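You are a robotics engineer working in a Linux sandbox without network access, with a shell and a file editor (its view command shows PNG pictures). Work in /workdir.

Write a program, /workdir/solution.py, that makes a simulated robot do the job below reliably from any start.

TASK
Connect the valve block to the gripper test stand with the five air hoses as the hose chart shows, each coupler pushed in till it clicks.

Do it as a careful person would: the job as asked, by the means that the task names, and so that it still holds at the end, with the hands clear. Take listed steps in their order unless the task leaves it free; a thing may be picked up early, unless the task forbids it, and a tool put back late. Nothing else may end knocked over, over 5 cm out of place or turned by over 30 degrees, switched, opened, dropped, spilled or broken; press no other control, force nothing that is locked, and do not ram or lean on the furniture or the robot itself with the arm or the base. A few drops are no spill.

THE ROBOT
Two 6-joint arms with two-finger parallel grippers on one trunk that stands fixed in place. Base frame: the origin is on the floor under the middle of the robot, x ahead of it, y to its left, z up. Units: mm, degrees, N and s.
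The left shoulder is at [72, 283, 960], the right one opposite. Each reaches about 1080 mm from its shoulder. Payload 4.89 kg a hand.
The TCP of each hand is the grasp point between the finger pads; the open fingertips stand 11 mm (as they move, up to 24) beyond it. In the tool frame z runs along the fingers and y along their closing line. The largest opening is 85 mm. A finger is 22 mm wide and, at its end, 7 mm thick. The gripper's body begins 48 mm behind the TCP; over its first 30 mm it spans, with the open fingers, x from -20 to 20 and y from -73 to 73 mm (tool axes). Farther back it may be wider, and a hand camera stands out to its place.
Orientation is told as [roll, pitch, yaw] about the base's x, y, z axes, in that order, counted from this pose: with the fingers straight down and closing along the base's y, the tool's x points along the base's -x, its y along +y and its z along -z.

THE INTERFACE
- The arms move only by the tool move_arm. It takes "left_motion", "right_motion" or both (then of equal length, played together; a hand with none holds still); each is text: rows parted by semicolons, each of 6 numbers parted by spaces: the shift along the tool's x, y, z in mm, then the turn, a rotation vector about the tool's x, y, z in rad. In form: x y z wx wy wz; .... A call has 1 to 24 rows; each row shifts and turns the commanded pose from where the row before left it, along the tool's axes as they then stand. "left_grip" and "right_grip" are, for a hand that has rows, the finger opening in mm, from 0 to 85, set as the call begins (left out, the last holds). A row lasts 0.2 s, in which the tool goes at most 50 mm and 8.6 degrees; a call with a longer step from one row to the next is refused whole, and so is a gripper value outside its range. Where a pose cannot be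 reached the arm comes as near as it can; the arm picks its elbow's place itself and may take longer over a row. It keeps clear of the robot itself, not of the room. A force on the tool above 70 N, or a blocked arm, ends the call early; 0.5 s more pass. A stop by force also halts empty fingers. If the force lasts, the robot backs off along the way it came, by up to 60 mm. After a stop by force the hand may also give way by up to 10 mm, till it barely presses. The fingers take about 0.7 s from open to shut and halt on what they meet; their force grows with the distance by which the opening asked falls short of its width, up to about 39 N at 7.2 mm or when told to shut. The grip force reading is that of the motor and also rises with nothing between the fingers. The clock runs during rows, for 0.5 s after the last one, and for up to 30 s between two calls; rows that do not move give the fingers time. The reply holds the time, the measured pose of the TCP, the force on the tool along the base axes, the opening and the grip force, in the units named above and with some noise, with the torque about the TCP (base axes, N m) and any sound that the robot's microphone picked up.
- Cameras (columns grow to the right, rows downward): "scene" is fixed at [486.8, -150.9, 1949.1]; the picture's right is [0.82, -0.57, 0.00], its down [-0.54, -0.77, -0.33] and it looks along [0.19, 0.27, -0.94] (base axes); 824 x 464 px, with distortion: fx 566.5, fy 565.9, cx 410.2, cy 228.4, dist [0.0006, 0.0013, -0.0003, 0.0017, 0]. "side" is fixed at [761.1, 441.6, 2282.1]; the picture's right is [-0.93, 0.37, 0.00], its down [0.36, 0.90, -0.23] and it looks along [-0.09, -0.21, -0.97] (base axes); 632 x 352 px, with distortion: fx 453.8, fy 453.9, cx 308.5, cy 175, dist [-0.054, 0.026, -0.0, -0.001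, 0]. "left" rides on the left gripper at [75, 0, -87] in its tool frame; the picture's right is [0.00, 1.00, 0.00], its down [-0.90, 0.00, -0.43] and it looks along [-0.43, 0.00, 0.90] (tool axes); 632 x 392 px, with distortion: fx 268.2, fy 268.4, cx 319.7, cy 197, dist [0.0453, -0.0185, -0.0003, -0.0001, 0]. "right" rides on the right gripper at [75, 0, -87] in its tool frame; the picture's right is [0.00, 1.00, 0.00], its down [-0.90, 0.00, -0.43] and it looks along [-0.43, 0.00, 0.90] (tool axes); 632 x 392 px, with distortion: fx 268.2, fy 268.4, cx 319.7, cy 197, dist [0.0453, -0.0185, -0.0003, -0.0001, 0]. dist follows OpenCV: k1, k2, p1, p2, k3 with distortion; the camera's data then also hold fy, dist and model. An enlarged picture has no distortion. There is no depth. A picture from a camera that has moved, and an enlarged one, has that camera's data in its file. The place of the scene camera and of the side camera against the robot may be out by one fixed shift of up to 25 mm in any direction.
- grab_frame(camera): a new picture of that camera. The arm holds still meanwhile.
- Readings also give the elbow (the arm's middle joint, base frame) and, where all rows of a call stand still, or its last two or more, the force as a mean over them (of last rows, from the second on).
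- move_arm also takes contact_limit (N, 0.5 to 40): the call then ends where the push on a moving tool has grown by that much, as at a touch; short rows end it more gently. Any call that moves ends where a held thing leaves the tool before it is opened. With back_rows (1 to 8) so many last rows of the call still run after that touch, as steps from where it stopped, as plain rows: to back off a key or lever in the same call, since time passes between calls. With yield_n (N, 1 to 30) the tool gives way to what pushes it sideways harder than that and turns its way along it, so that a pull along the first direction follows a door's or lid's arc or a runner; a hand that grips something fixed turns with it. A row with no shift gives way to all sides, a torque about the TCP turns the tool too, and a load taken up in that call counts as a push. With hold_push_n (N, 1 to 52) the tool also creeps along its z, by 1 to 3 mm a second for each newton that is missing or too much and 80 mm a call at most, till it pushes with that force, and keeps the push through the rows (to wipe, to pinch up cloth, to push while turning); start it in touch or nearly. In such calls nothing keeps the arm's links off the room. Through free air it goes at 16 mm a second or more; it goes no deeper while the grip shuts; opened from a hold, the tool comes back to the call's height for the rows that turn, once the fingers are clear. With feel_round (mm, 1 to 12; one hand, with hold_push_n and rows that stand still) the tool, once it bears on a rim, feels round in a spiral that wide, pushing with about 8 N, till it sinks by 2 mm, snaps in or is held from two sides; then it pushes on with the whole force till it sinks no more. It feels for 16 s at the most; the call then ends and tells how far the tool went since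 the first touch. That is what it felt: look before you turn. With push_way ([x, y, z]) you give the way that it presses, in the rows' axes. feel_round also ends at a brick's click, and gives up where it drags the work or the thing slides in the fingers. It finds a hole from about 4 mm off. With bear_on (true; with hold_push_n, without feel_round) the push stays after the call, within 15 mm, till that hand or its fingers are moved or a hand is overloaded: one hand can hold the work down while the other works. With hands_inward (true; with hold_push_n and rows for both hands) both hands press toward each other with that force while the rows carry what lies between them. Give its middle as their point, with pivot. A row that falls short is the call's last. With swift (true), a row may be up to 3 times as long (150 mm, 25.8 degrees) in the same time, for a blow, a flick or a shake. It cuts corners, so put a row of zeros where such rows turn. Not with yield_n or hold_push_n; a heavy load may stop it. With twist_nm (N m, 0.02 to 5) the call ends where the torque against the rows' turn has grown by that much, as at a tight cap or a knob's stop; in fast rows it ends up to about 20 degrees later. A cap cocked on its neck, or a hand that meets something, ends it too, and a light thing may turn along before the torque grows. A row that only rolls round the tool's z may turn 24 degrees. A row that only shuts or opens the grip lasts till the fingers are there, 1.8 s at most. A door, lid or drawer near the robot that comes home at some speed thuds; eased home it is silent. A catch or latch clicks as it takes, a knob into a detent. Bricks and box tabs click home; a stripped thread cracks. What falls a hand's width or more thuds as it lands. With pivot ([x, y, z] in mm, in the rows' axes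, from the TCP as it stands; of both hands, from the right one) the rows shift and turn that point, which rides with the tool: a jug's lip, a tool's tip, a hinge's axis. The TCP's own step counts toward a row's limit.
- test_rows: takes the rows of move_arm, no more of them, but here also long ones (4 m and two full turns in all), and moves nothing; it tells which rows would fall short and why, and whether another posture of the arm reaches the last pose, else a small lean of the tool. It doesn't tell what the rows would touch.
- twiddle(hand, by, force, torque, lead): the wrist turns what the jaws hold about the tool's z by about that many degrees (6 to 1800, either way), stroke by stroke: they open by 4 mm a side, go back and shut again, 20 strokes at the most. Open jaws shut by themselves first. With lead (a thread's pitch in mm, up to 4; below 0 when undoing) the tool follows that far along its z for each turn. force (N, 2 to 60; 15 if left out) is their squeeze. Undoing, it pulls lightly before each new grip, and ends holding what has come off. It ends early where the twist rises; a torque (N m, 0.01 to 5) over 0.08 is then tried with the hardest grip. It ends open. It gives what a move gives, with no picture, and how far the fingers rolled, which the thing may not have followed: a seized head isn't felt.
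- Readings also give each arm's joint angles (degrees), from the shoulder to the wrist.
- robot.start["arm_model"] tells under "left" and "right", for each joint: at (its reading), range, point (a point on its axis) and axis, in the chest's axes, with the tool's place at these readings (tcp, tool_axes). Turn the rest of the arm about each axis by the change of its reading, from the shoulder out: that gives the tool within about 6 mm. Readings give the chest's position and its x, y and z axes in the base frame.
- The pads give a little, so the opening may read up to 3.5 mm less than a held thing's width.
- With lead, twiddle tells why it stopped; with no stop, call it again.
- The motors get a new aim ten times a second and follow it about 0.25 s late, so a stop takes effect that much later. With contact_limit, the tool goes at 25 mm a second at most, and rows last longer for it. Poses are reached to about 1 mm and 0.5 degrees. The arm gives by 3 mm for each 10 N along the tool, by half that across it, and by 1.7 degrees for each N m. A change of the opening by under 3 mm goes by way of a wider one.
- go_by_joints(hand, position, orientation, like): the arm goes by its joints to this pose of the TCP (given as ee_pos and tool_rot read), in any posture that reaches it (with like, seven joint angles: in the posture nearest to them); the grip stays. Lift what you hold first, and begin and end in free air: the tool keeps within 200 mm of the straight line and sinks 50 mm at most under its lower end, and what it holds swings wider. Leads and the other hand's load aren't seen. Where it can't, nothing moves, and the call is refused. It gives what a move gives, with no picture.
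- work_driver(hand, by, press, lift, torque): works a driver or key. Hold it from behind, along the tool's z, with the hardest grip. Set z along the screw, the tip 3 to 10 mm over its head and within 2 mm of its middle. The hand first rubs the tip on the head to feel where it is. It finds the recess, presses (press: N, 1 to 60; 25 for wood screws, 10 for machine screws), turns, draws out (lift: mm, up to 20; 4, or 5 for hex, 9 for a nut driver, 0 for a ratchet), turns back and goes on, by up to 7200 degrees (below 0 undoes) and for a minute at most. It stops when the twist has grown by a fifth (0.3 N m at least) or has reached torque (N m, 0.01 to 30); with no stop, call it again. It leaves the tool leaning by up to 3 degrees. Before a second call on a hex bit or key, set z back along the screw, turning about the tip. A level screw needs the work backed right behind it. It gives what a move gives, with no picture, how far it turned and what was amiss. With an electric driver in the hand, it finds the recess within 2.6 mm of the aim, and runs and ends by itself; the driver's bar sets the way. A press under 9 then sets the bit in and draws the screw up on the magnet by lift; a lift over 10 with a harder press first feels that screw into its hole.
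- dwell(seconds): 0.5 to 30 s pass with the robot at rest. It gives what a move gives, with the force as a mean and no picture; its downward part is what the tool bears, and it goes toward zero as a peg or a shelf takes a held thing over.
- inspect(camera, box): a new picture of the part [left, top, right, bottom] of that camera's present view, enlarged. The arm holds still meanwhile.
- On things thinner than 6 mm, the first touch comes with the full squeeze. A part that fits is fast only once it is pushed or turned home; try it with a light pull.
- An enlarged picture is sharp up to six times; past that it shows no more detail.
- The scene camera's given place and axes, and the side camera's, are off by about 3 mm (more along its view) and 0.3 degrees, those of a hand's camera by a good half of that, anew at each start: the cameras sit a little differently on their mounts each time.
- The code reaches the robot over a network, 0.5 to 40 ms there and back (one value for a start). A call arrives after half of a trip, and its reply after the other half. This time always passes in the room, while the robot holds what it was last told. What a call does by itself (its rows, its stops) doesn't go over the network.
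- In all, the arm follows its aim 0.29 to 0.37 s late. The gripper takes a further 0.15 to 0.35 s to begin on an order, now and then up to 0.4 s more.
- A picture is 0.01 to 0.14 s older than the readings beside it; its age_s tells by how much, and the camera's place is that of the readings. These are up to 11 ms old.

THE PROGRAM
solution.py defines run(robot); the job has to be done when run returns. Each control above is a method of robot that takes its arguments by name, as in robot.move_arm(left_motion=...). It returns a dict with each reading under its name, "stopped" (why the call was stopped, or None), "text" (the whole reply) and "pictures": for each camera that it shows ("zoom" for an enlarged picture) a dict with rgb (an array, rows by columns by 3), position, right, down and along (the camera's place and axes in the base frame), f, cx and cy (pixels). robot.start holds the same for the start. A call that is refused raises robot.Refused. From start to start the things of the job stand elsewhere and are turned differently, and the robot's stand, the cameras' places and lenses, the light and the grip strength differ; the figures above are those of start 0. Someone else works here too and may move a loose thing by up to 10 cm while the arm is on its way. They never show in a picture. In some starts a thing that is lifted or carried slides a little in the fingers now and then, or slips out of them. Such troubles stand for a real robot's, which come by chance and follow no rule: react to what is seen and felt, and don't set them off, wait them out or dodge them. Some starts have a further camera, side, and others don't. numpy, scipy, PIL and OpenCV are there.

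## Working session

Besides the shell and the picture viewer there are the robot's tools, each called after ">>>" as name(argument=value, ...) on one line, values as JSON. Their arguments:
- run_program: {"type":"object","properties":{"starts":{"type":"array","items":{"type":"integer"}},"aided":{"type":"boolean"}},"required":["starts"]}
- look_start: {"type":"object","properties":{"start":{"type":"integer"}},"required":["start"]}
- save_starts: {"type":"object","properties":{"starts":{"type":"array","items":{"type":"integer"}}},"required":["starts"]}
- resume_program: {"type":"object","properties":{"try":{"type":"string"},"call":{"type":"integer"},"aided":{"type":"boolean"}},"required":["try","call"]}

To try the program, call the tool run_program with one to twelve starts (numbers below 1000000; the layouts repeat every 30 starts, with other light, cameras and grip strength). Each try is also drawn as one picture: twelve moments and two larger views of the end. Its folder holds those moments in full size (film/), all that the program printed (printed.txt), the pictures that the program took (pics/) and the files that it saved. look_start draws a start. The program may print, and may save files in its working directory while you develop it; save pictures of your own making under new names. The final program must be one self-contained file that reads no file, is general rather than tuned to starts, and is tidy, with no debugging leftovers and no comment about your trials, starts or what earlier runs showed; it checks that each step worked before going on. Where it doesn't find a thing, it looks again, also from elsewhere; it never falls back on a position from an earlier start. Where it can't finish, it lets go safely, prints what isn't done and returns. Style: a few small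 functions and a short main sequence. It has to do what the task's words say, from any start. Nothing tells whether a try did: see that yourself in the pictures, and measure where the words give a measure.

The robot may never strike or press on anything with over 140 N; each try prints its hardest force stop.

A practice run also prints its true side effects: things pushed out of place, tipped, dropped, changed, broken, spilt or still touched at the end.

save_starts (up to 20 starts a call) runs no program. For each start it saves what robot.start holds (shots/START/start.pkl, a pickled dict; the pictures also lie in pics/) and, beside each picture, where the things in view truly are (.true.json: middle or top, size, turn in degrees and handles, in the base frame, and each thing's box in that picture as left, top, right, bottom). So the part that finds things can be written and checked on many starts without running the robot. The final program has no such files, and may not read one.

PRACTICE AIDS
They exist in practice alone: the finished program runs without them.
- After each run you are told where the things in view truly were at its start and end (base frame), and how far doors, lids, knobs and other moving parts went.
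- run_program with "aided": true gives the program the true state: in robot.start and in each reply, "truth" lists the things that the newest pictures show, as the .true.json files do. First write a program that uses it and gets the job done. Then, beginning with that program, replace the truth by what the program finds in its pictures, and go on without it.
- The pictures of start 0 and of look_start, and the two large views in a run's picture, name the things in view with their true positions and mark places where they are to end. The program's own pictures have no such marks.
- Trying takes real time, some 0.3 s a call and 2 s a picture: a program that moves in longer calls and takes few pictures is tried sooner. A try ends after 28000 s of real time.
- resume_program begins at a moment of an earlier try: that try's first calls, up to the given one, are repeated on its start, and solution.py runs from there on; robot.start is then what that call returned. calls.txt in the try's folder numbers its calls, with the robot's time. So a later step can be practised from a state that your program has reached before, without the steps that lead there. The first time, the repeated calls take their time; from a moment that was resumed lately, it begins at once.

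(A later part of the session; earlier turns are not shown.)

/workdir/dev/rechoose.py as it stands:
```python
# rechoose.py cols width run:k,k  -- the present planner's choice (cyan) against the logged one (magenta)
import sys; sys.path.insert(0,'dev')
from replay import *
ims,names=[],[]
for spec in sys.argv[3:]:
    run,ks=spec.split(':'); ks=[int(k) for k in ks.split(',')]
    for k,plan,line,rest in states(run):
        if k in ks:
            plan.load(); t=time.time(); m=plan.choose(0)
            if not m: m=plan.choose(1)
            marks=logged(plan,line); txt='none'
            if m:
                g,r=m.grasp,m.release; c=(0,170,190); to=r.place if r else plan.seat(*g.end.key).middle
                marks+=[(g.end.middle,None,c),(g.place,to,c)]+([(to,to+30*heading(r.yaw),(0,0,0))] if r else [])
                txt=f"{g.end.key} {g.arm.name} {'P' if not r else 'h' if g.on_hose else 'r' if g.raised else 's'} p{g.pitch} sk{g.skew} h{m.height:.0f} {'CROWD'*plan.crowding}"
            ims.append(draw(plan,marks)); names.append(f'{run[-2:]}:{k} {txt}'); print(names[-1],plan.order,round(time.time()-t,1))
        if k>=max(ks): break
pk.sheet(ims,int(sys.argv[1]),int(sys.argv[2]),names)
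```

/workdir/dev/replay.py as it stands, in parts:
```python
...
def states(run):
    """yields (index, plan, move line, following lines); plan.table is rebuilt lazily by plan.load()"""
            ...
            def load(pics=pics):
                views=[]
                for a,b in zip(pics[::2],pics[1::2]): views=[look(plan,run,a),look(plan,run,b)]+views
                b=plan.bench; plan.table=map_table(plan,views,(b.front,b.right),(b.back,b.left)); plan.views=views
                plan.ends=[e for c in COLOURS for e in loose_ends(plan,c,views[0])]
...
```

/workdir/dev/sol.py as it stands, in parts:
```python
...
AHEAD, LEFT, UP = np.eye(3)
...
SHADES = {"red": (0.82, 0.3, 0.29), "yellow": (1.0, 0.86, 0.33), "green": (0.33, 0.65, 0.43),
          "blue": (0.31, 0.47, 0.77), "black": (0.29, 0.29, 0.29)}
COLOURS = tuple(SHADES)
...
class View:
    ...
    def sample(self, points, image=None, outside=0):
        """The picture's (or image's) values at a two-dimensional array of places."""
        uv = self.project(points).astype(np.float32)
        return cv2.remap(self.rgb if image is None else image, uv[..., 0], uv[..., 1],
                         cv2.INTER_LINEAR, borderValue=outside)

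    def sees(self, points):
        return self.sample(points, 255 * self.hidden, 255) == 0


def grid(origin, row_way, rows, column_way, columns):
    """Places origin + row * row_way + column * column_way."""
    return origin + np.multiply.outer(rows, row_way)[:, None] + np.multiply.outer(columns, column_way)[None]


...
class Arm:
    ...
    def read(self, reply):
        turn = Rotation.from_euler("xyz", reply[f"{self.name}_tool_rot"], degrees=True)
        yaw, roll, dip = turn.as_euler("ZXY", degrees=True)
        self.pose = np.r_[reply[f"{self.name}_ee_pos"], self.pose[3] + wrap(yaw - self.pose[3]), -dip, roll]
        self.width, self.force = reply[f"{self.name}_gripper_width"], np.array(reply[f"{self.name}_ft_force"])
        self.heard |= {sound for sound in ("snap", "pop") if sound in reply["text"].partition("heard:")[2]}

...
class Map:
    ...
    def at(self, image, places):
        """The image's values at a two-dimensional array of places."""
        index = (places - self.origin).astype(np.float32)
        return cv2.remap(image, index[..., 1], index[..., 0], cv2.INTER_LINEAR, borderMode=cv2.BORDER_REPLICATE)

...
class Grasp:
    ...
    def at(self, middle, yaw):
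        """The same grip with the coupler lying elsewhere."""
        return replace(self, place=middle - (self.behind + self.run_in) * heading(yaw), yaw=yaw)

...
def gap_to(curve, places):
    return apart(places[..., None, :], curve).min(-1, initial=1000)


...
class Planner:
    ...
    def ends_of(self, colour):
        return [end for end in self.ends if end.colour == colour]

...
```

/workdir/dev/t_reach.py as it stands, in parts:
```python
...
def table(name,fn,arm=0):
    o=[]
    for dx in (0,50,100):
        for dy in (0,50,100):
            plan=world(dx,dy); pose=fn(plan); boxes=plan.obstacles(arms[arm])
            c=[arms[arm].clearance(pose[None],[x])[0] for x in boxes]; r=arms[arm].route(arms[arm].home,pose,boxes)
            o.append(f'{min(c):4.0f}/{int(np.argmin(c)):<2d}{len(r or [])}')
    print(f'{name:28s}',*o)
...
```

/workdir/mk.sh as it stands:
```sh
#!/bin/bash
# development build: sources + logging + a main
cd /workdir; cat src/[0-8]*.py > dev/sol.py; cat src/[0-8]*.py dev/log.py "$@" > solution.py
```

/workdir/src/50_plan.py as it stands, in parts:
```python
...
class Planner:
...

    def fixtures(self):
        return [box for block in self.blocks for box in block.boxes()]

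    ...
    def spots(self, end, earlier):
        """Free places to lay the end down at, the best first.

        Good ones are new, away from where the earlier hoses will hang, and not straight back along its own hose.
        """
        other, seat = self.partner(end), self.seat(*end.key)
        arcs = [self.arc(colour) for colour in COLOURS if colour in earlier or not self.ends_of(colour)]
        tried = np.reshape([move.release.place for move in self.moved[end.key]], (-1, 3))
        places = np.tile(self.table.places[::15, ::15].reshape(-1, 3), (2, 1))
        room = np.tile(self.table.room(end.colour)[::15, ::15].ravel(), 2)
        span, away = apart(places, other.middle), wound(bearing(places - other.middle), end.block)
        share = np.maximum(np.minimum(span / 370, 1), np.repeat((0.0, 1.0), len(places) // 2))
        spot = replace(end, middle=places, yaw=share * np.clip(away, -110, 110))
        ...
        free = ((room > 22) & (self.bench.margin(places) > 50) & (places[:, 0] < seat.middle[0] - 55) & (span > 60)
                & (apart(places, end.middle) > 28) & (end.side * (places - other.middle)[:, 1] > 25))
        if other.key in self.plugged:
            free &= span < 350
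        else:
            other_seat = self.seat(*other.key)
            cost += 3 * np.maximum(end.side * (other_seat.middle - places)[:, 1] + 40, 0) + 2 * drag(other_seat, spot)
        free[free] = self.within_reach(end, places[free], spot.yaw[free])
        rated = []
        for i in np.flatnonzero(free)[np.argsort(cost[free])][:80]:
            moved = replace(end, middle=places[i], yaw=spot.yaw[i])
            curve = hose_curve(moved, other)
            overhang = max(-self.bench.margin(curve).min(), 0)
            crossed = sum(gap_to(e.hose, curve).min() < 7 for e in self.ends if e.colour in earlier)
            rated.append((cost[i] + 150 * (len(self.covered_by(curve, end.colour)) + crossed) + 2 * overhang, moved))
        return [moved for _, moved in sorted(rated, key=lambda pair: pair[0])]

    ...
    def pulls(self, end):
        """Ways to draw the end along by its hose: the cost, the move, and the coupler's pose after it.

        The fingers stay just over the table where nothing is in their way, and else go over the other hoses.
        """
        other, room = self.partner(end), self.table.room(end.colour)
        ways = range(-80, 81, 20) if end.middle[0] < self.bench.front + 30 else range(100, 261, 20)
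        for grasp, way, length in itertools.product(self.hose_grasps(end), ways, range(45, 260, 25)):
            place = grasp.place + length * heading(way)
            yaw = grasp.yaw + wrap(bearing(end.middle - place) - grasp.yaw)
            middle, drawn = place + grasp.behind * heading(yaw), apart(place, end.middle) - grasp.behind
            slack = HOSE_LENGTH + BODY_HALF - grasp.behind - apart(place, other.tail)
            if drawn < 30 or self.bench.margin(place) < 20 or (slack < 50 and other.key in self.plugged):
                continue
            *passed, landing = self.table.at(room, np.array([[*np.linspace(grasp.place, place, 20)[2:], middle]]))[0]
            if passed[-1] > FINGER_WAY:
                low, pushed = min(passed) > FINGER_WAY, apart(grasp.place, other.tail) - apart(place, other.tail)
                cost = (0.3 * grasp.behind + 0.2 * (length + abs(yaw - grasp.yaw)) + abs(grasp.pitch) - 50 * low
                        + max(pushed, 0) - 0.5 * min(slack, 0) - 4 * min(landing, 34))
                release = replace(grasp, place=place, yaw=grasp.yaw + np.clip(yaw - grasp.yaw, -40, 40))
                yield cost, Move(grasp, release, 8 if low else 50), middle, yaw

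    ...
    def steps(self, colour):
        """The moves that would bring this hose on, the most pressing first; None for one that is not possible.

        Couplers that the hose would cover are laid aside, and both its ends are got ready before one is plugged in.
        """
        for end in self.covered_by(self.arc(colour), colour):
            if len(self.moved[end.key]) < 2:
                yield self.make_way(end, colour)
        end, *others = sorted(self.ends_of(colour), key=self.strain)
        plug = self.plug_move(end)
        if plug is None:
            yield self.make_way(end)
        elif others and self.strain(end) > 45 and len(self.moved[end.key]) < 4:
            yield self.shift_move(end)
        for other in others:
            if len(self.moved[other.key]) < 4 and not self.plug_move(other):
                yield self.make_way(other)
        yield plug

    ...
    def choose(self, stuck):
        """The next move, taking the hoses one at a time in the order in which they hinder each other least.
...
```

View /workdir/v/x.png

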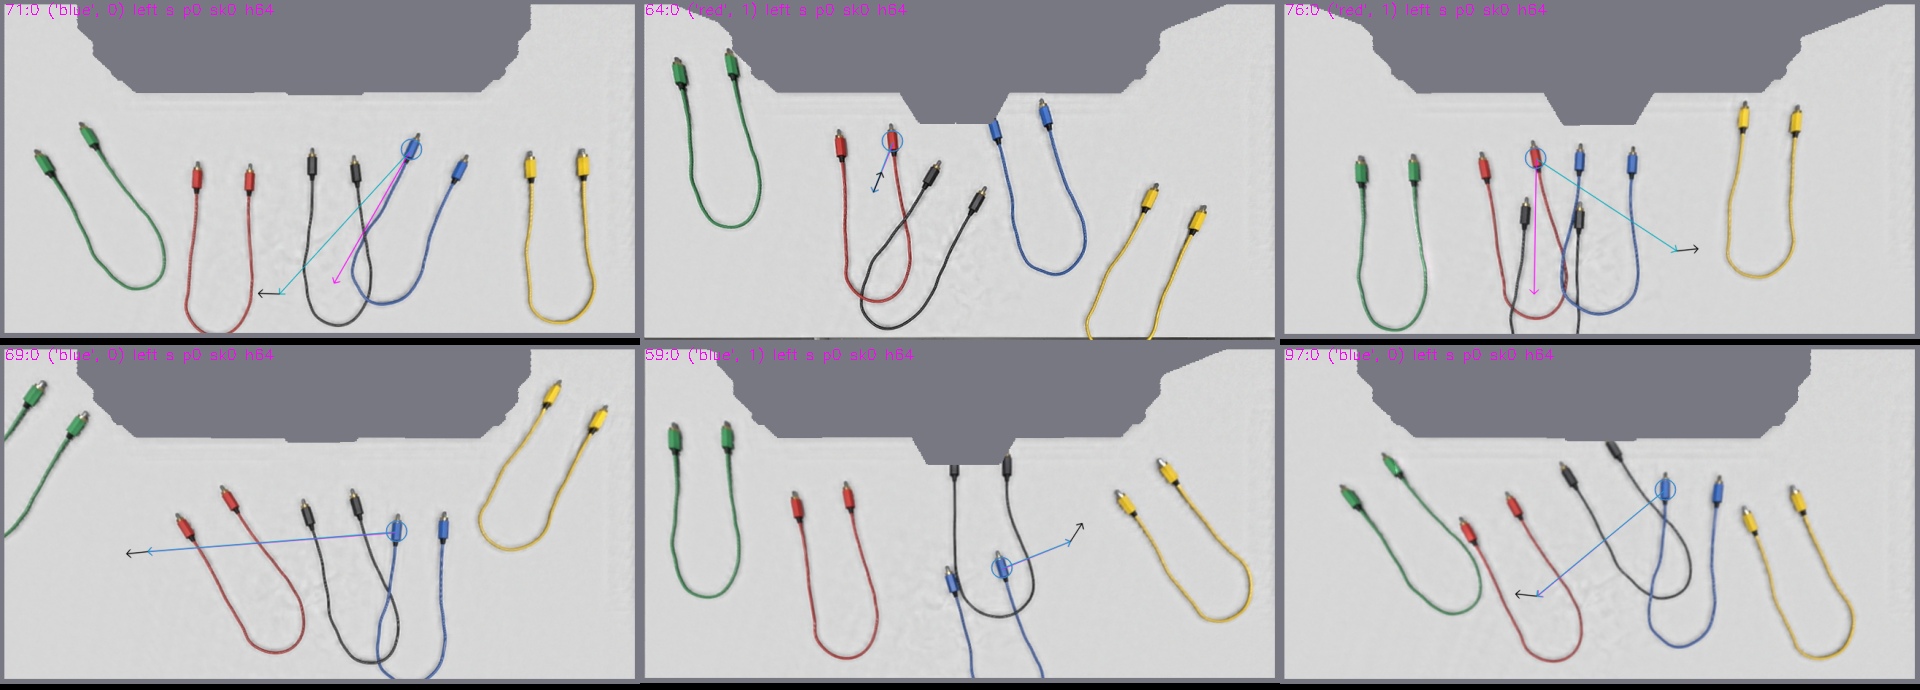

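```bash
cd /workdir; cat > dev/st_under.py <<'E'
import sys,glob,os,pickle; sys.path.insert(0,'dev')
from replay import *
from multiprocessing import Pool
def one(run):
    out=[]
    try:
        k,plan,line,rest=next(states(run)); plan.load()
    except Exception as e: return out
    t=plan.table
    for e in plan.ends:
        if len(e.hose)<3: continue
        P=np.linspace(e.hose[:-1],e.hose[1:],5,axis=1,endpoint=False).reshape(-1,3)
        for c in COLOURS:
            if c==e.colour or not plan.ends_of(c): continue
            h=np.concatenate([x.hose for x in plan.ends_of(c)])
            lab,n=ndimage.label(gap_to(h,P)<5)
            if not n: continue
            Q=P[lab==1]; i0=np.flatnonzero(lab==1)[0]
            if i0>260: continue
            own=t.at(t.layers[e.colour],Q[None])[0]; own3=t.at(ndimage.maximum_filter(t.layers[e.colour],3),Q[None])[0]; th=t.at(t.layers[c],Q[None])[0]
            mid=Q[len(Q)//2]; s=np.arange(-16,16,.25)
            g=grid(mid-4*UP,-AHEAD,s,-LEFT,s); best=max(plan.views,key=lambda v:v.sees(g).mean())
            out.append(dict(run=run,key=e.key,c=c,i0=i0,n=len(Q),own=own.min(),own3=own3.min(),th=th.max(),im=np.clip(best.sample(g),0,255).astype(np.uint8)))
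    return out
runs=[os.path.basename(r) for r in sorted(glob.glob('runs/02[1-4]_*'))]
with Pool(4) as p: D=sum(p.map(one,runs),[])
pickle.dump(D,open('/tmp/under.pk','wb')); print(len(D))
E
nproc; python dev/st_under.py; cat > dev/st_under2.py <<'E'
import pickle,cv2,numpy as np,sys
D=pickle.load(open('/tmp/under.pk','rb')); D=[d for d in D if d['key'][0]!='black'] if sys.argv[1]=='c' else [d for d in D if d['key'][0]=='black']
D.sort(key=lambda d:d['own3']); ims=[]
for d in D:
    im=d['im'].copy(); im=np.clip(im*(215/np.median(im)),0,255).astype(np.uint8)
    cv2.putText(im,f"{int(d['run'][9:])%30} {d['key'][0][:3]}{d['key'][1]} @{d['i0']}",(1,10),0,.38,(255,0,255),1); cv2.putText(im,f"{d['own3']:.2f} {d['own']:.2f} {d['th']:.2f}",(1,124),0,.38,(255,0,255),1); ims.append(im)
C=14
while len(ims)%C: ims.append(ims[0]*0)
cv2.imwrite('v/x.png',np.vstack([np.hstack(ims[i:i+C]) for i in range(0,len(ims),C)])[...,::-1]); print(len(D))
E
python dev/st_under2.py c
```

```text
2
154
108
```

View /workdir/v/x.png

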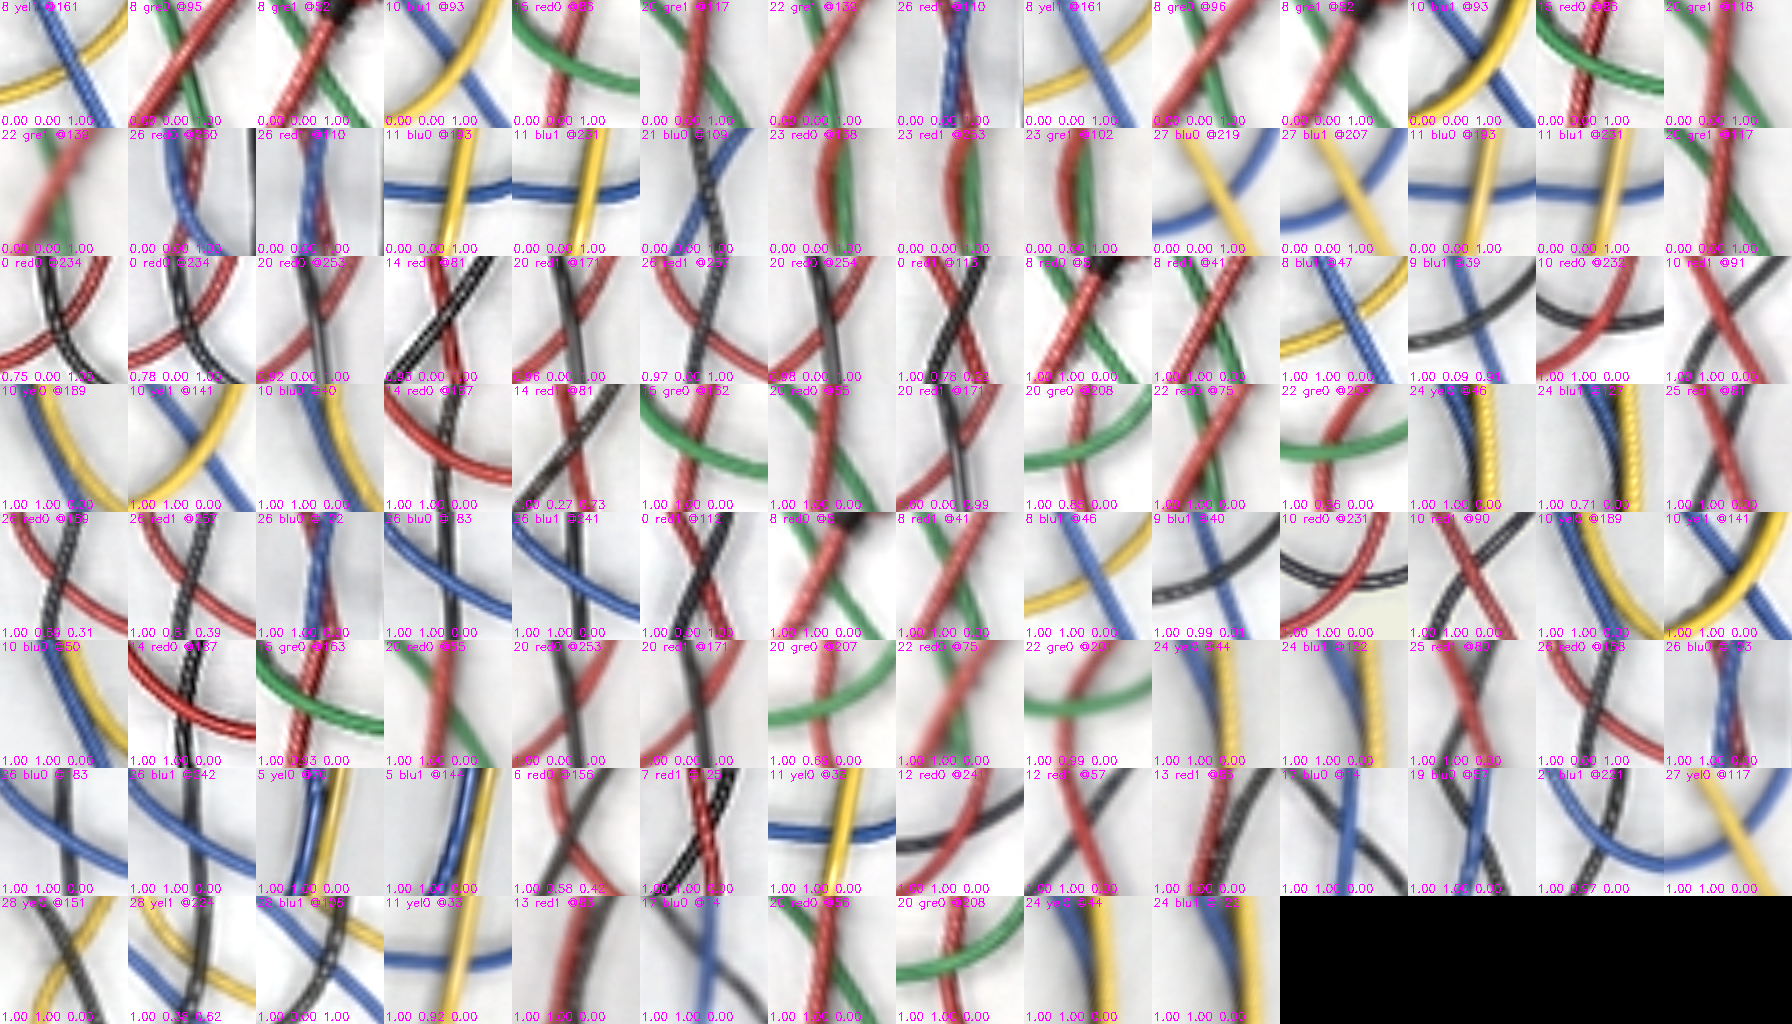

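```bash
cd /workdir; python - <<'E'
s=open('dev/st_under.py').read()
s=s.replace("mid=Q[len(Q)//2]","sh=t.at(t.shades,Q[None])[0]; ab=(1-sh)@np.linalg.pinv(1-np.array([SHADES[e.colour],SHADES[c]])); own3=-(ab[:,1]-ab[:,0]).max()+0*own3; own=ab[:,0]; th=ab[:,1]\n            mid=Q[len(Q)//2]")
open('dev/st_under.py','w').write(s)
s=open('dev/st_under2.py').read()
s=s.replace("D=[d for d in D if d['key'][0]!='black'] if sys.argv[1]=='c' else [d for d in D if d['key'][0]=='black']","D=[d for d in D if 'black' in (d['key'][0],d['c']) or -.5<d['own3']<.5]")
open('dev/st_under2.py','w').write(s)
E
python dev/st_under.py; python dev/st_under2.py c
```

```text
154
96
```

View /workdir/v/x.png

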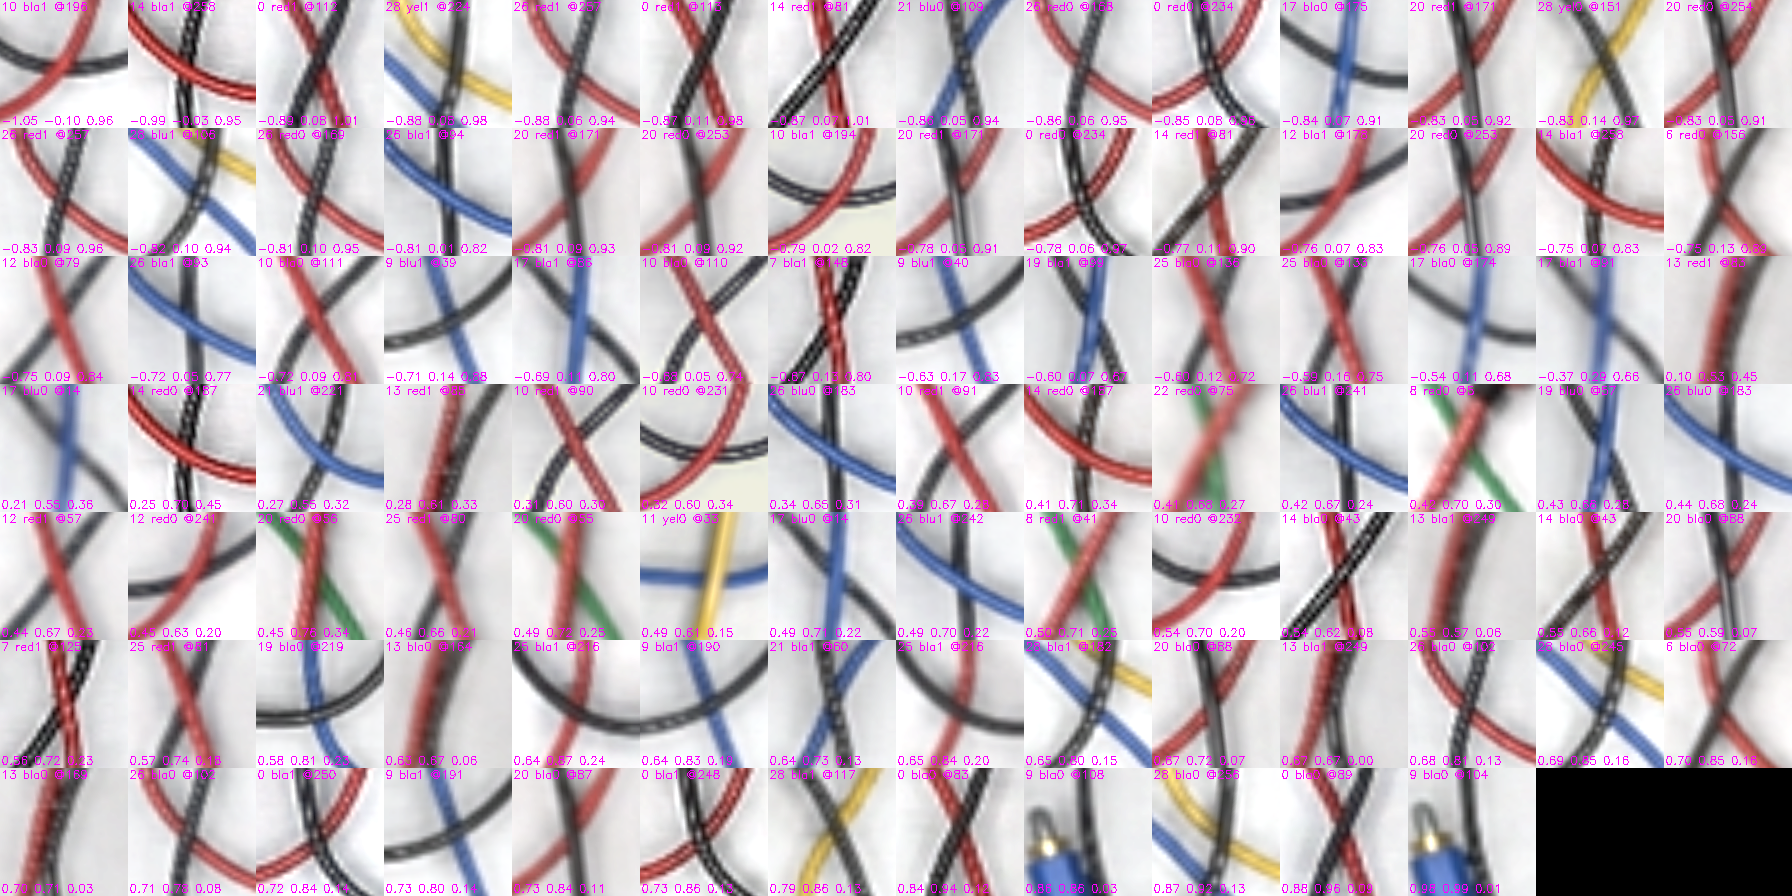

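```bash
cd /workdir; python - <<'E'
p='src/50_plan.py'; s=open(p).read()
s=s.replace('''    def fixtures(self):
''','''    def lies_under(self, end, colour):
        """Whether the end's hose passes under the loose hose of that colour where it first meets it."""
        places = np.linspace(end.hose[:-1], end.hose[1:], 5, axis=1, endpoint=False).reshape(-1, 3)
        near = np.any([gap_to(other.hose, places) < 5 for other in self.ends_of(colour)], axis=0)
        darkening = 1 - self.table.at(self.table.shades, places[None])[0]
        own, other = (darkening @ np.linalg.pinv(1 - np.array([SHADES[end.colour], SHADES[colour]]))).T
        return (other > own + 0.1)[ndimage.label(near)[0] == 1].any()

    def fixtures(self):
''')
s=s.replace('''        Good ones are new, away from where the earlier hoses will hang, and not straight back along its own hose.
''','''        Good ones are new and away from where the earlier hoses will hang.  Going straight back along its own hose
        would push that off the table, and going over a hose that lies on its own would wind the two together.
''')
s=s.replace('''        rated = []
        for i in np.flatnonzero(free)''','''        rated, on_top = [], [e for e in self.ends if e.colour != end.colour and self.lies_under(end, e.colour)]
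        for i in np.flatnonzero(free)''')
s=s.replace('''            crossed = sum(gap_to(e.hose, curve).min() < 7 for e in self.ends if e.colour in earlier)
''','''            crossed = sum(gap_to(e.hose, curve).min() < 7 for e in self.ends if e.colour in earlier)
            crossed += sum(gap_to(e.hose, np.linspace(end.middle, moved.middle)).min() < 7 for e in on_top)
''')
s=s.replace('''        Couplers that the hose would cover are laid aside, and both its ends are got ready before one is plugged in.
''','''        Couplers that the hose would cover are laid aside, unless it lies on their hoses already, and both its ends
        are got ready before one is plugged in.
''')
s=s.replace('''            if len(self.moved[end.key]) < 2:
''','''            if len(self.moved[end.key]) < 2 and not self.lies_under(end, colour):
''')
open(p,'w').write(s)
E
./mk.sh; python dev/rechoose.py 3 640 024_start171:0 022_start164:0 022_start176:0 024_start169:0 022_start159:0 024_start178:0; cat dev/diffchoose.py; cat dev/t_sim.py
```

```text
71:0 ('black', 0) left P p6 sk0 h64  ('black', 'red', 'blue', 'yellow', 'green') 0.1
64:0 ('blue', 1) left s p10 sk0 h64  ('black', 'red', 'blue', 'yellow', 'green') 0.5
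76:0 ('black', 1) left r p0 sk0 h64  ('black', 'blue', 'red', 'yellow', 'green') 0.4
69:0 ('blue', 0) left s p0 sk0 h64  ('black', 'red', 'blue', 'yellow', 'green') 0.5
# diffchoose.py out runs... -- shift moves where the present planner differs from the logged one
import sys; sys.path.insert(0,'dev')
from replay import *
import re
ims,names=[],[]
for run in sys.argv[2:]:
    for k,plan,line,rest in states(run):
        if 'to None' in line or 'behind 2.0' not in line or 'crowding' in line: continue
        plan.load(); m=plan.choose(0)
        was=np.array(re.findall(r'-?\d+\.?\d*',line.split('array(')[1])[:2],float)
        if m and m.release and np.linalg.norm(m.release.place[:2]-was)<35: continue
        marks=logged(plan,line); txt='none'
        if m:
            g,r=m.grasp,m.release; c=(0,170,190); to=r.place if r else plan.seat(*g.end.key).middle
            marks+=[(g.end.middle,None,c),(g.place,to,c)]+([(to,to+30*heading(r.yaw),(0,0,0))] if r else [])
            txt=f"{g.end.key} {g.arm.name} {'P' if not r else 'h' if g.on_hose else 'r' if g.raised else 's'}"
        ims.append(draw(plan,marks)); names.append(f'{run[-2:]}:{k} {txt}'); print(names[-1],plan.order,flush=True)
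pk.sheet(ims,4,470,names,sys.argv[1])
# kinematic stand-in: real planner, routing and moves on a drawn table
import sys,time; sys.path.insert(0,'dev')
from t_reach import *
import sol
rng=np.random.default_rng(0); sol.log=lambda *a:None
START=pickle.load(open('shots/0/start.pkl','rb'))
class Robot:
    Refused=KeyError; start=START
    def __init__(s): s.p={n:np.array(START[n+'_ee_pos'],float) for n in('left','right')}; s.R={n:tool() for n in s.p}; s.w=dict(left=85,right=85); s.shut=14
    def move_arm(s,**k):
        n='left' if 'left_motion' in k else 'right'; rows=np.array([r.split() for r in k[n+'_motion'].split(';')],float); assert len(rows)<=24
        text=''
        for r in rows:
            assert np.linalg.norm(r[:3])<=50 and np.degrees(np.linalg.norm(r[3:]))<=8.6
            s.p[n]=s.p[n]+s.R[n]@r[:3]; s.R[n]=s.R[n]@Rotation.from_rotvec(r[3:]).as_matrix()
        s.p[n]=s.p[n]+rng.normal(0,.4,3)
        if n+'_grip' in k: s.w[n]=k[n+'_grip'] if k[n+'_grip'] not in (0,9.5) else s.shut
        if k.get('contact_limit')==14: text='heard: snap'; s.p[n]-=(6,0,0)
        o=dict(stopped=None,text=text)
        for n in s.p: o.update({n+'_ee_pos':s.p[n],n+'_tool_rot':Rotation.from_matrix(s.R[n]*[-1,1,-1]).as_euler('xyz',degrees=True)+rng.normal(0,.2,3),n+'_gripper_width':s.w[n],n+'_ft_force':[0,0,0]})
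        return o
def drawn(plan,W):
    b=plan.bench; m=Map([],b,(b.front,b.right),(b.back,b.left)); m.seen=b.margin(m.places)>6
    for x in plan.fixtures(): m.seen&=x.distance(m.places)>2
    px=lambda p:np.round((p-m.origin)[...,1::-1]).astype(np.int32); ends=[]
    for c in COLOURS:
        e=[plan.seat(c,k) if (c,k) in plan.plugged else End(c,k,*W[c,k]) for k in(0,1)]; cv=hose_curve(*e); im=np.zeros(m.seen.shape,np.float32)
        d=np.r_[0,np.cumsum(np.linalg.norm(np.diff(cv,axis=0),axis=1))]; cv=np.stack([np.interp(np.arange(0,d[-1],5),d,cv[:,i]) for i in range(3)],1); cv[:,2]=m.origin[2]
        cv2.polylines(im,[px(cv)],False,1,3)
        for x,h in zip(e,(cv,cv[::-1])):
            cv2.fillConvexPoly(im,px(grid(x.middle,heading(x.yaw),np.array([-12,16.]),heading(x.yaw+90),np.array([-6,6.])).reshape(4,3)[[0,1,3,2]]),1)
            if x.key not in plan.plugged: x.hose=h; x.yaw=wound(x.yaw,x.block); x.in_sight=bool(m.at(m.seen.astype(np.float32),x.middle[None,None])[0,0]>.5); ends.append(x)
        m.layers[c]=im
    plan.table,plan.ends=m,ends
def one(s):
    T=truth.couplers(s); face=FACES[s]; plan=world(*face); R=Robot(); plan.arms=[Arm(R,'left'),Arm(R,'right')]
    for a in plan.arms: a.look=lambda *x:None; a.go(a.home)
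    for i,(c,j) in enumerate(zip(("red","blue","yellow","green","black"),(1,0,3,4,2))): plan.ports[c,0],plan.ports[c,1]=i,j
    W={}
    for c in COLOURS:
        for k,t in enumerate(sorted([t for t in T if t[0]==c],key=lambda t:-t[1][1])): W[c,k]=(np.r_[t[1][:2],plan.bench.height+6],t[2])
    if len(W)<10: return f'{s} incomplete'
    seq=['']; last=[None]
    def survey(plan,first): look_from(plan,pose_at(between(plan.blocks)+LOOKOUTS[first%3],pitch=-5),4); drawn(plan,W); seq[0]+='_'*(first>0)
    def check(plan):
        for b in plan.blocks: look_from(plan,pose_at(b.middle+(-85,0,200),CAMERA),85)
    def carry(plan,mv):
        g,r=mv.grasp,mv.release; R.shut=3 if g.on_hose else 14; sol.log=lambda *a: a[0]=='TROUBLE' and seq.__setitem__(0,seq[0]+f'[{a[1]}]'); ok=CO(plan,mv)
        seq[0]+=f' {g.end.colour[:1].upper() if g.end.colour!="black" else "K"}'*(g.end.colour!=last[0]); last[0]=g.end.colour
        seq[0]+=str(g.end.block)+('P' if r is None else 'h' if g.on_hose else 'r' if g.raised else 's')+"'"*(g.arm.name=='right')+'*'*plan.crowding
        if not ok: return False
        if r and g.on_hose:
            y=bearing(g.end.middle-r.place); W[g.end.key]=(r.place+g.behind*heading(y),y)
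        elif r: W[g.end.key]=(r.place+g.behind*heading(r.yaw),r.yaw)
        me=End(*g.end.key,*W[g.end.key]) if r else plan.seat(*g.end.key); o=plan.partner(g.end)
        if o.key not in plan.plugged and drag(me,o)>0:
            u=unit((me.tail-o.tail)*(1,1,0)); W[o.key]=(o.middle+u*drag(me,o),o.yaw+.5*wrap(bearing(-u)-o.yaw))
        return True
    sol.survey,sol.check_ports,sol.carry_out,sol.look_closer=survey,check,carry,lambda p,g:g
    try: connect(plan); travel(plan,plan.arms[0],plan.arms[0].home); end='ok'
    except Trouble as t: end=f'STOP {t} '+' '.join(f'{e.colour}{e.block}:{e.middle[0]-plan.blocks[0].middle[0]:.0f},{e.middle[1]:.0f},{e.yaw:.0f}' for e in plan.ends)
    return f'{s} {face} {seq[0]} {end}'
CO=sol.carry_out
def face_of(s):
    d=pickle.load(open('dev/faces.pk','rb')); return d[s]
if __name__=='__main__':
    FACES=pickle.load(open('dev/faces.pk','rb'))
    for s in map(int,sys.argv[1:]): t=time.time(); print(one(s),round(time.time()-t),flush=True)Traceback (most recent call last):
  File "/workdir/dev/rechoose.py", line 9, in <module>
    plan.load(); t=time.time(); m=plan.choose(0)
                                  ~~~~~~~~~~~^^^
  File "/workdir/dev/sol.py", line 1067, in choose
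    return first(move for colour in begun or self.order for move in self.steps(colour))
  File "/workdir/dev/sol.py", line 814, in first
    return next(filter(None, things), None)
  File "/workdir/dev/sol.py", line 1067, in <genexpr>
    return first(move for colour in begun or self.order for move in self.steps(colour))
                                                                    ~~~~~~~~~~^^^^^^^^
  File "/workdir/dev/sol.py", line 1032, in steps
    if len(self.moved[end.key]) < 2 and not self.lies_under(end, colour):
                                            ~~~~~~~~~~~~~~~^^^^^^^^^^^^^
  File "/workdir/dev/sol.py", line 850, in lies_under
    darkening = 1 - self.table.at(self.table.shades, places[None])[0]
                    ~~~~~~~~~~~~~^^^^^^^^^^^^^^^^^^^^^^^^^^^^^^^^^
  File "/workdir/dev/sol.py", line 488, in at
    return cv2.remap(image, index[..., 1], index[..., 0], cv2.INTER_LINEAR, borderMode=cv2.BORDER_REPLICATE)
           ~~~~~~~~~^^^^^^^^^^^^^^^^^^^^^^^^^^^^^^^^^^^^^^^^^^^^^^^^^^^^^^^^^^^^^^^^^^^^^^^^^^^^^^^^^^^^^^^^
cv2.error: OpenCV(4.12.0) /io/opencv/modules/imgproc/src/imgwarp.cpp:1703: error: (-215:Assertion failed) !_map1.empty() in function 'remap'
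```

View /workdir/v/x.png

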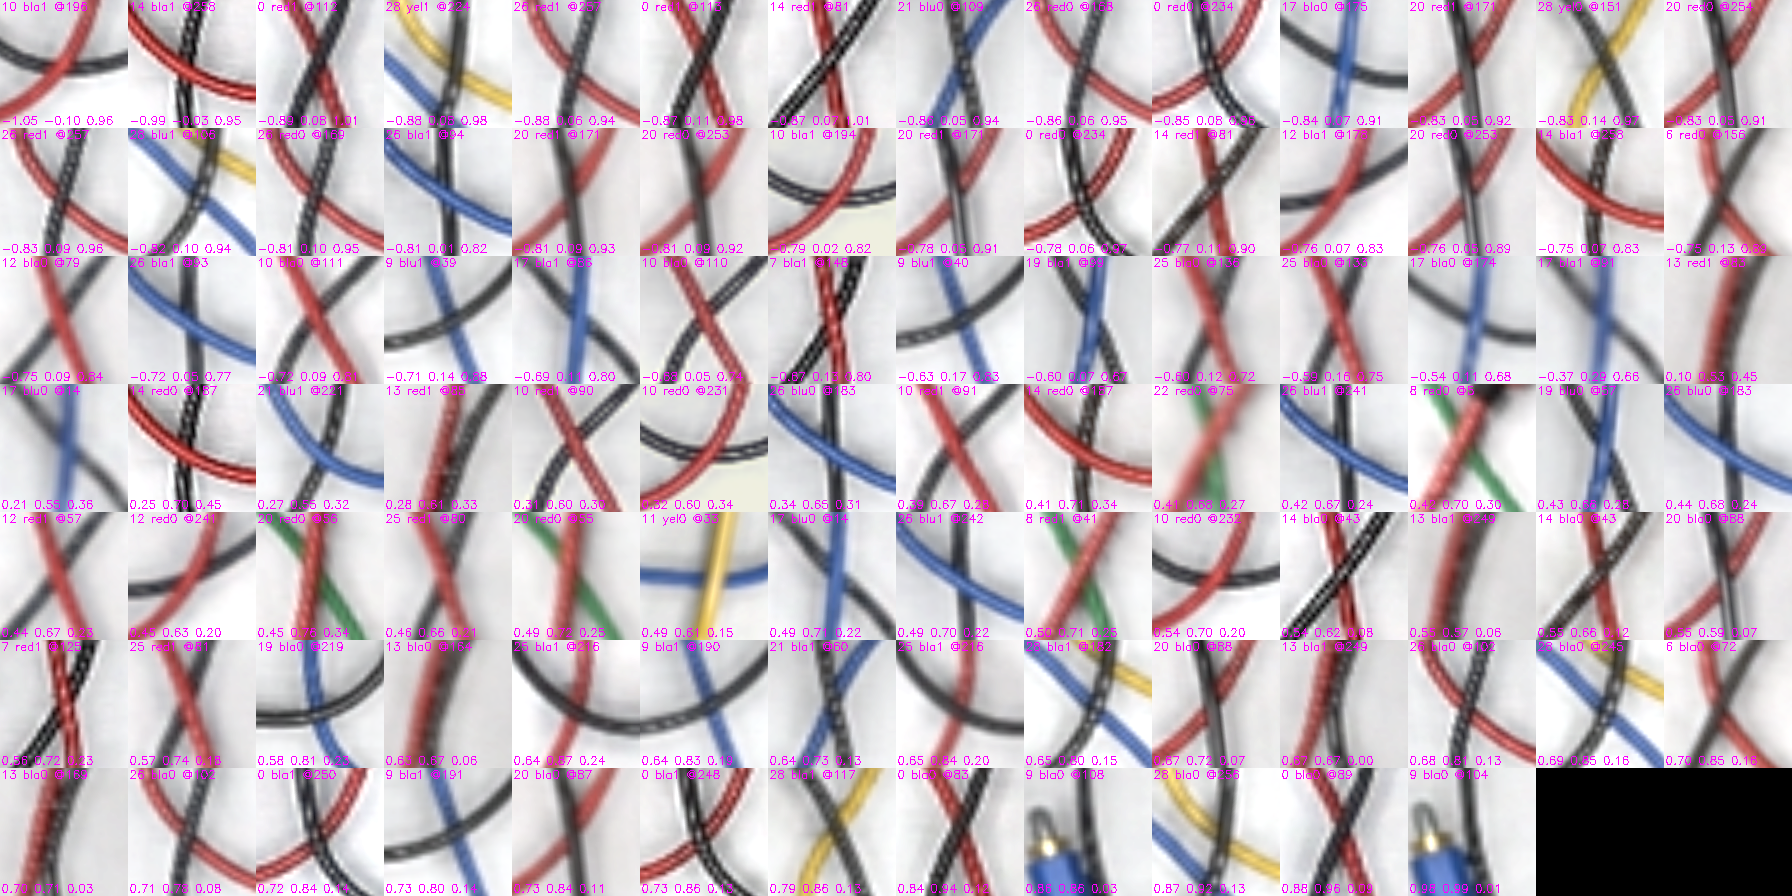

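```bash
cd /workdir; python - <<'E'
p='src/50_plan.py'; s=open(p).read()
s=s.replace("places = np.linspace(end.hose[:-1], end.hose[1:], 5, axis=1, endpoint=False).reshape(-1, 3)","places = ndimage.zoom(end.hose, (5, 1), order=1, mode=\"nearest\")")
open(p,'w').write(s)
E
./mk.sh; python dev/rechoose.py 3 640 024_start171:0 022_start164:0 022_start176:0 024_start169:0 022_start159:0 024_start178:0
```

```text
71:0 ('black', 0) left P p6 sk0 h64  ('black', 'red', 'blue', 'yellow', 'green') 0.1
64:0 ('blue', 1) left s p10 sk0 h64  ('black', 'red', 'blue', 'yellow', 'green') 0.5
76:0 ('black', 1) left r p0 sk0 h64  ('black', 'blue', 'red', 'yellow', 'green') 0.5
69:0 ('blue', 0) left s p0 sk0 h64  ('black', 'red', 'blue', 'yellow', 'green') 0.5
59:0 ('black', 0) left P p6 sk0 h64  ('black', 'red', 'blue', 'yellow', 'green') 0.1
78:0 ('blue', 0) left s p0 sk0 h64  ('black', 'red', 'blue', 'yellow', 'green') 0.4
```

View /workdir/v/x.png

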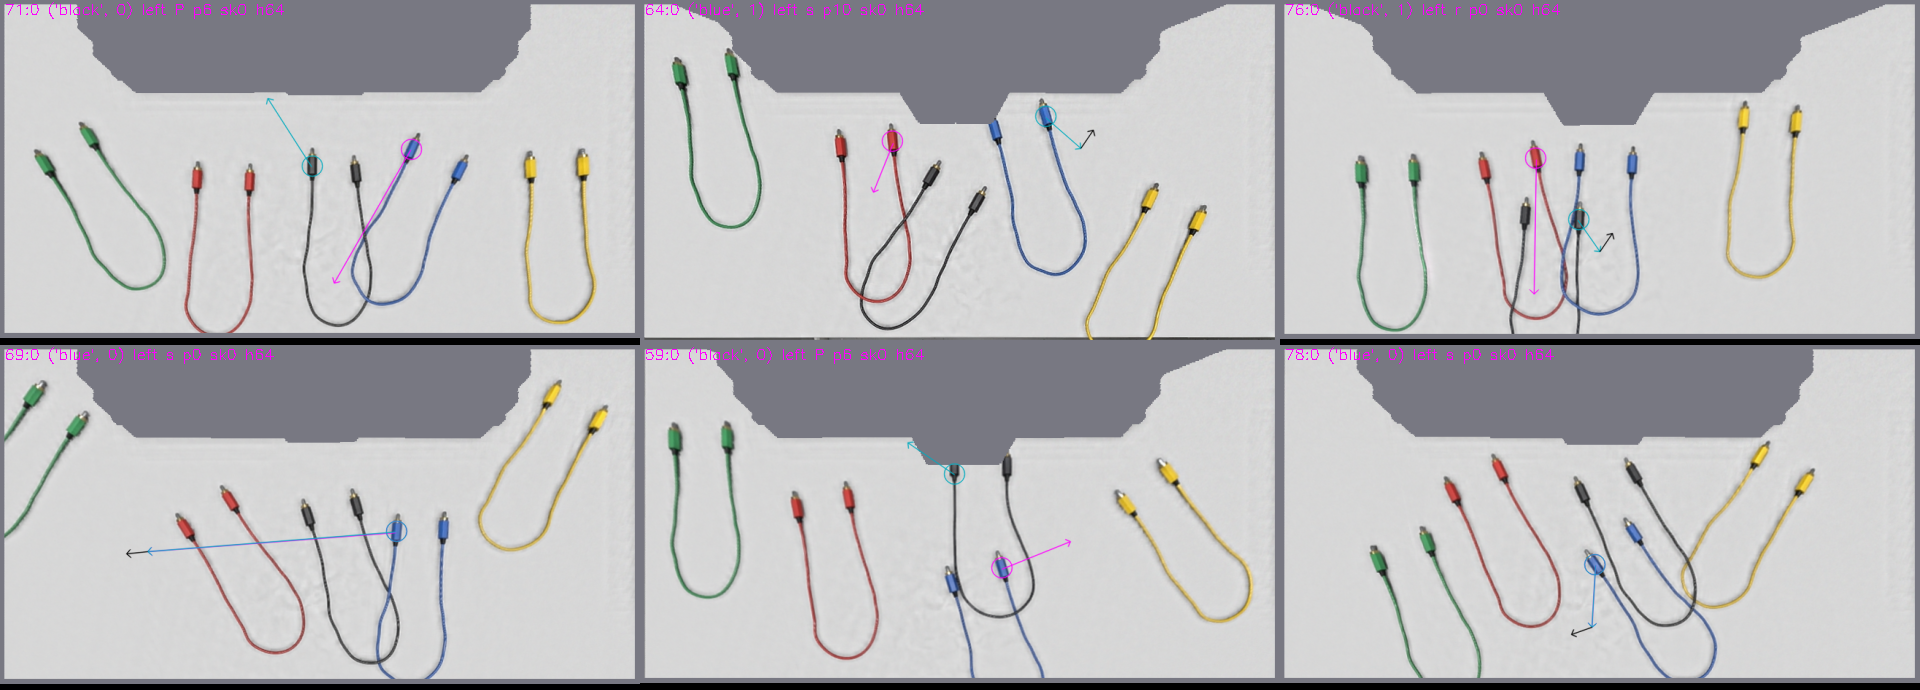

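```bash
cd /workdir; python - <<'E'
p='src/50_plan.py'; s=open(p).read()
s=s.replace('''                cost = (0.3 * grasp.behind + 0.2 * (length + abs(yaw - grasp.yaw)) + abs(grasp.pitch) - 50 * low
                        + max(pushed, 0) - 0.5 * min(slack, 0) - 4 * min(landing, 34))
''','''                to_edge = other.middle[0] + min(place[0] - grasp.place[0], 0) - self.bench.front
                cost = (0.3 * grasp.behind + 0.2 * (length + abs(yaw - grasp.yaw)) + abs(grasp.pitch) - 50 * low
                        + max(pushed, 0) - 0.5 * min(slack, 0) - 4 * min(landing, 34) + 2 * max(40 - to_edge, 0))
''')
open(p,'w').write(s)
E
./mk.sh; cat > dev/crash.py <<'E'
# runs the planner on every logged state
import sys,glob,os,traceback; sys.path.insert(0,'dev')
from replay import *
from multiprocessing import Pool
def one(run):
    n=0; slow=0
    for k,plan,line,rest in states(run):
        try:
            plan.load(); t=time.time(); m=plan.choose(0) or plan.choose(1); n+=1; slow=max(slow,time.time()-t)
        except Exception: print(run,k,traceback.format_exc()[-600:],flush=True)
    return run,n,round(slow,1)
runs=[os.path.basename(r) for a in sys.argv[1:] for r in sorted(glob.glob(f'runs/{a}*'))]
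with Pool(2) as p: print(p.map(one,runs,1))
E
bash dev/all_sim.sh
```

```text
0 (100, 0)  B0s1s K0P1P R1s0P1P B0P1P Y0h'0h0s1h1h1h1h1h1P0P G1h1s0P1P ok 70
1 (100, 50)  B0s K0P1P R0P1P B1P0P Y0s1h1P0P G1s0s0P1P ok 24
2 (50, 50)  B0s K0P1P R0P1P B1P0P Y0s1P0P G1s0P1P ok 13
3 (100, 0)  B0s K0P1P R0P1P B1P'0P Y0s1s0P1P' G1s0P1P ok 16
4 (100, 0)  B0s K0P1P R0P1P B1P'0P Y0s1s0P1P' G1s0P1P ok 16
5 (100, 0)  R0P1P B0s K0P1P B1P0P Y0s1P0P G1s0P1P ok 13
6 (50, 50)  B0s R0P1P K1P0P B0P1P Y0s1h1h1P0P G1s0P1P ok 27
7 (100, 100)  R0P1P B0s K0P1P B1P0P Y0s1P0P G1s0P1P ok 11
8 (100, 0)  B0s K0P1P R0P1P Y0s1s0P1P' B1P0P G1h1s0P1P ok 17
9 (100, 0)  B0r1h K0P1P R0P1P B1P0P Y0s'1h'1h1h'1P0P G1s0h0P1P ok 41
10 (50, 0)  B0s K0P1P R0P1P Y0s1P0P B1P0P G1h1s0P1P ok 17
11 (100, 100)  B0s K0P1P R0P1P B1P0P Y0s1P0P G1s0P1P ok 12
12 (100, 0)  B0s K0P1P G1s R0P1P B1P0P Y0s1h1P'0P G0P1P ok 18
13 (100, 50)  B1s K0P1P B0s R0P1P B0P1P Y0s'1s0P1P G1s0P1P ok 16
14 (100, 0)  R1s B1s K0P1P B0s R0P1P B1P0P Y0s1P0P G1s0P1P ok 13
15 (100, 0)  K0P1P R1s0h0P1P B0s1P0P Y0h0s1h1P'0P G1s0P1P ok 33
16 (50, 0)  R1s B0s K0P1P R0P1P B1P0P G1s0P1P Y0s1h1h1h1P0P ok 28
17 (0, 0)  B0s K1s0r0r0P1P R0P1P B1P0P Y0s1P0P G1s0P1P ok 16
18 (100, 100)  K0P1P R0P1P B0s1P0P G1s0P1P Y0s1h1P0P ok 14
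19 (0, 100)  B0s K0P1P R0P1P B1P0P Y0s1s0P1P G1s0P1P ok 14
20 (100, 0)  B1s K1P0P B0s R0P1P B1P0P Y0s1h1P0P G1s0P1P ok 16
21 (50, 0)  B0s K0P1P R0P1P B1P0P Y0s1h1P0P G1s0P1P ok 17
22 (100, 0)  R0s K1r' B0P1P K0P1P R0P1P Y0s1h1P0P G1s0P1P ok 15
23 (100, 0)  K0P1P R0s B0P1P R0P1P Y0s'1s0P1P G1s0P1P ok 14
24 (100, 0)  R0P1P B0s K0P1P B1P0P Y0s1P0P G1h1s0P1P ok 15
25 (100, 50)  B0s R0P1P B0P1P K0P1P Y0h0s1h1h1P0P G1s0s0r0P1P ok 32
26 (100, 0)  B1s K0s R0P1P B0P K1s B1P Y0s'1s0P1P' K0P1P G1s0P1P ok 16
27 (100, 0)  B1s' K0P1P R0P1P B0r1P0P Y1P0P G1s0P1P ok 10
28 (100, 100)  B0s K0P1P B1s R0P1P Y0s1P0P B0r0P1P G1s0P1P ok 12
29 (0, 100)  R0s K1r B0P1P K0P1P R0P1P Y0s1P0P G1s0P1P ok 12
```

```bash
cd /workdir; timeout 570 python dev/crash.py 024
```

```text
[('024_start168', 16, 3.3), ('024_start169', 13, 1.0), ('024_start171', 60, 2.6), ('024_start173', 19, 1.2), ('024_start177', 15, 1.1), ('024_start178', 16, 0.7), ('024_start191', 17, 1.2), ('024_start193', 17, 0.7), ('024_start196', 23, 5.0), ('024_start197', 16, 1.1), ('024_start200', 26, 3.2), ('024_start204', 17, 3.9)]
```

```bash
cd /workdir; ./mk.sh; rm -rf /tmp/src_029; cp -r src /tmp/src_029
```

```text
(no output)
```

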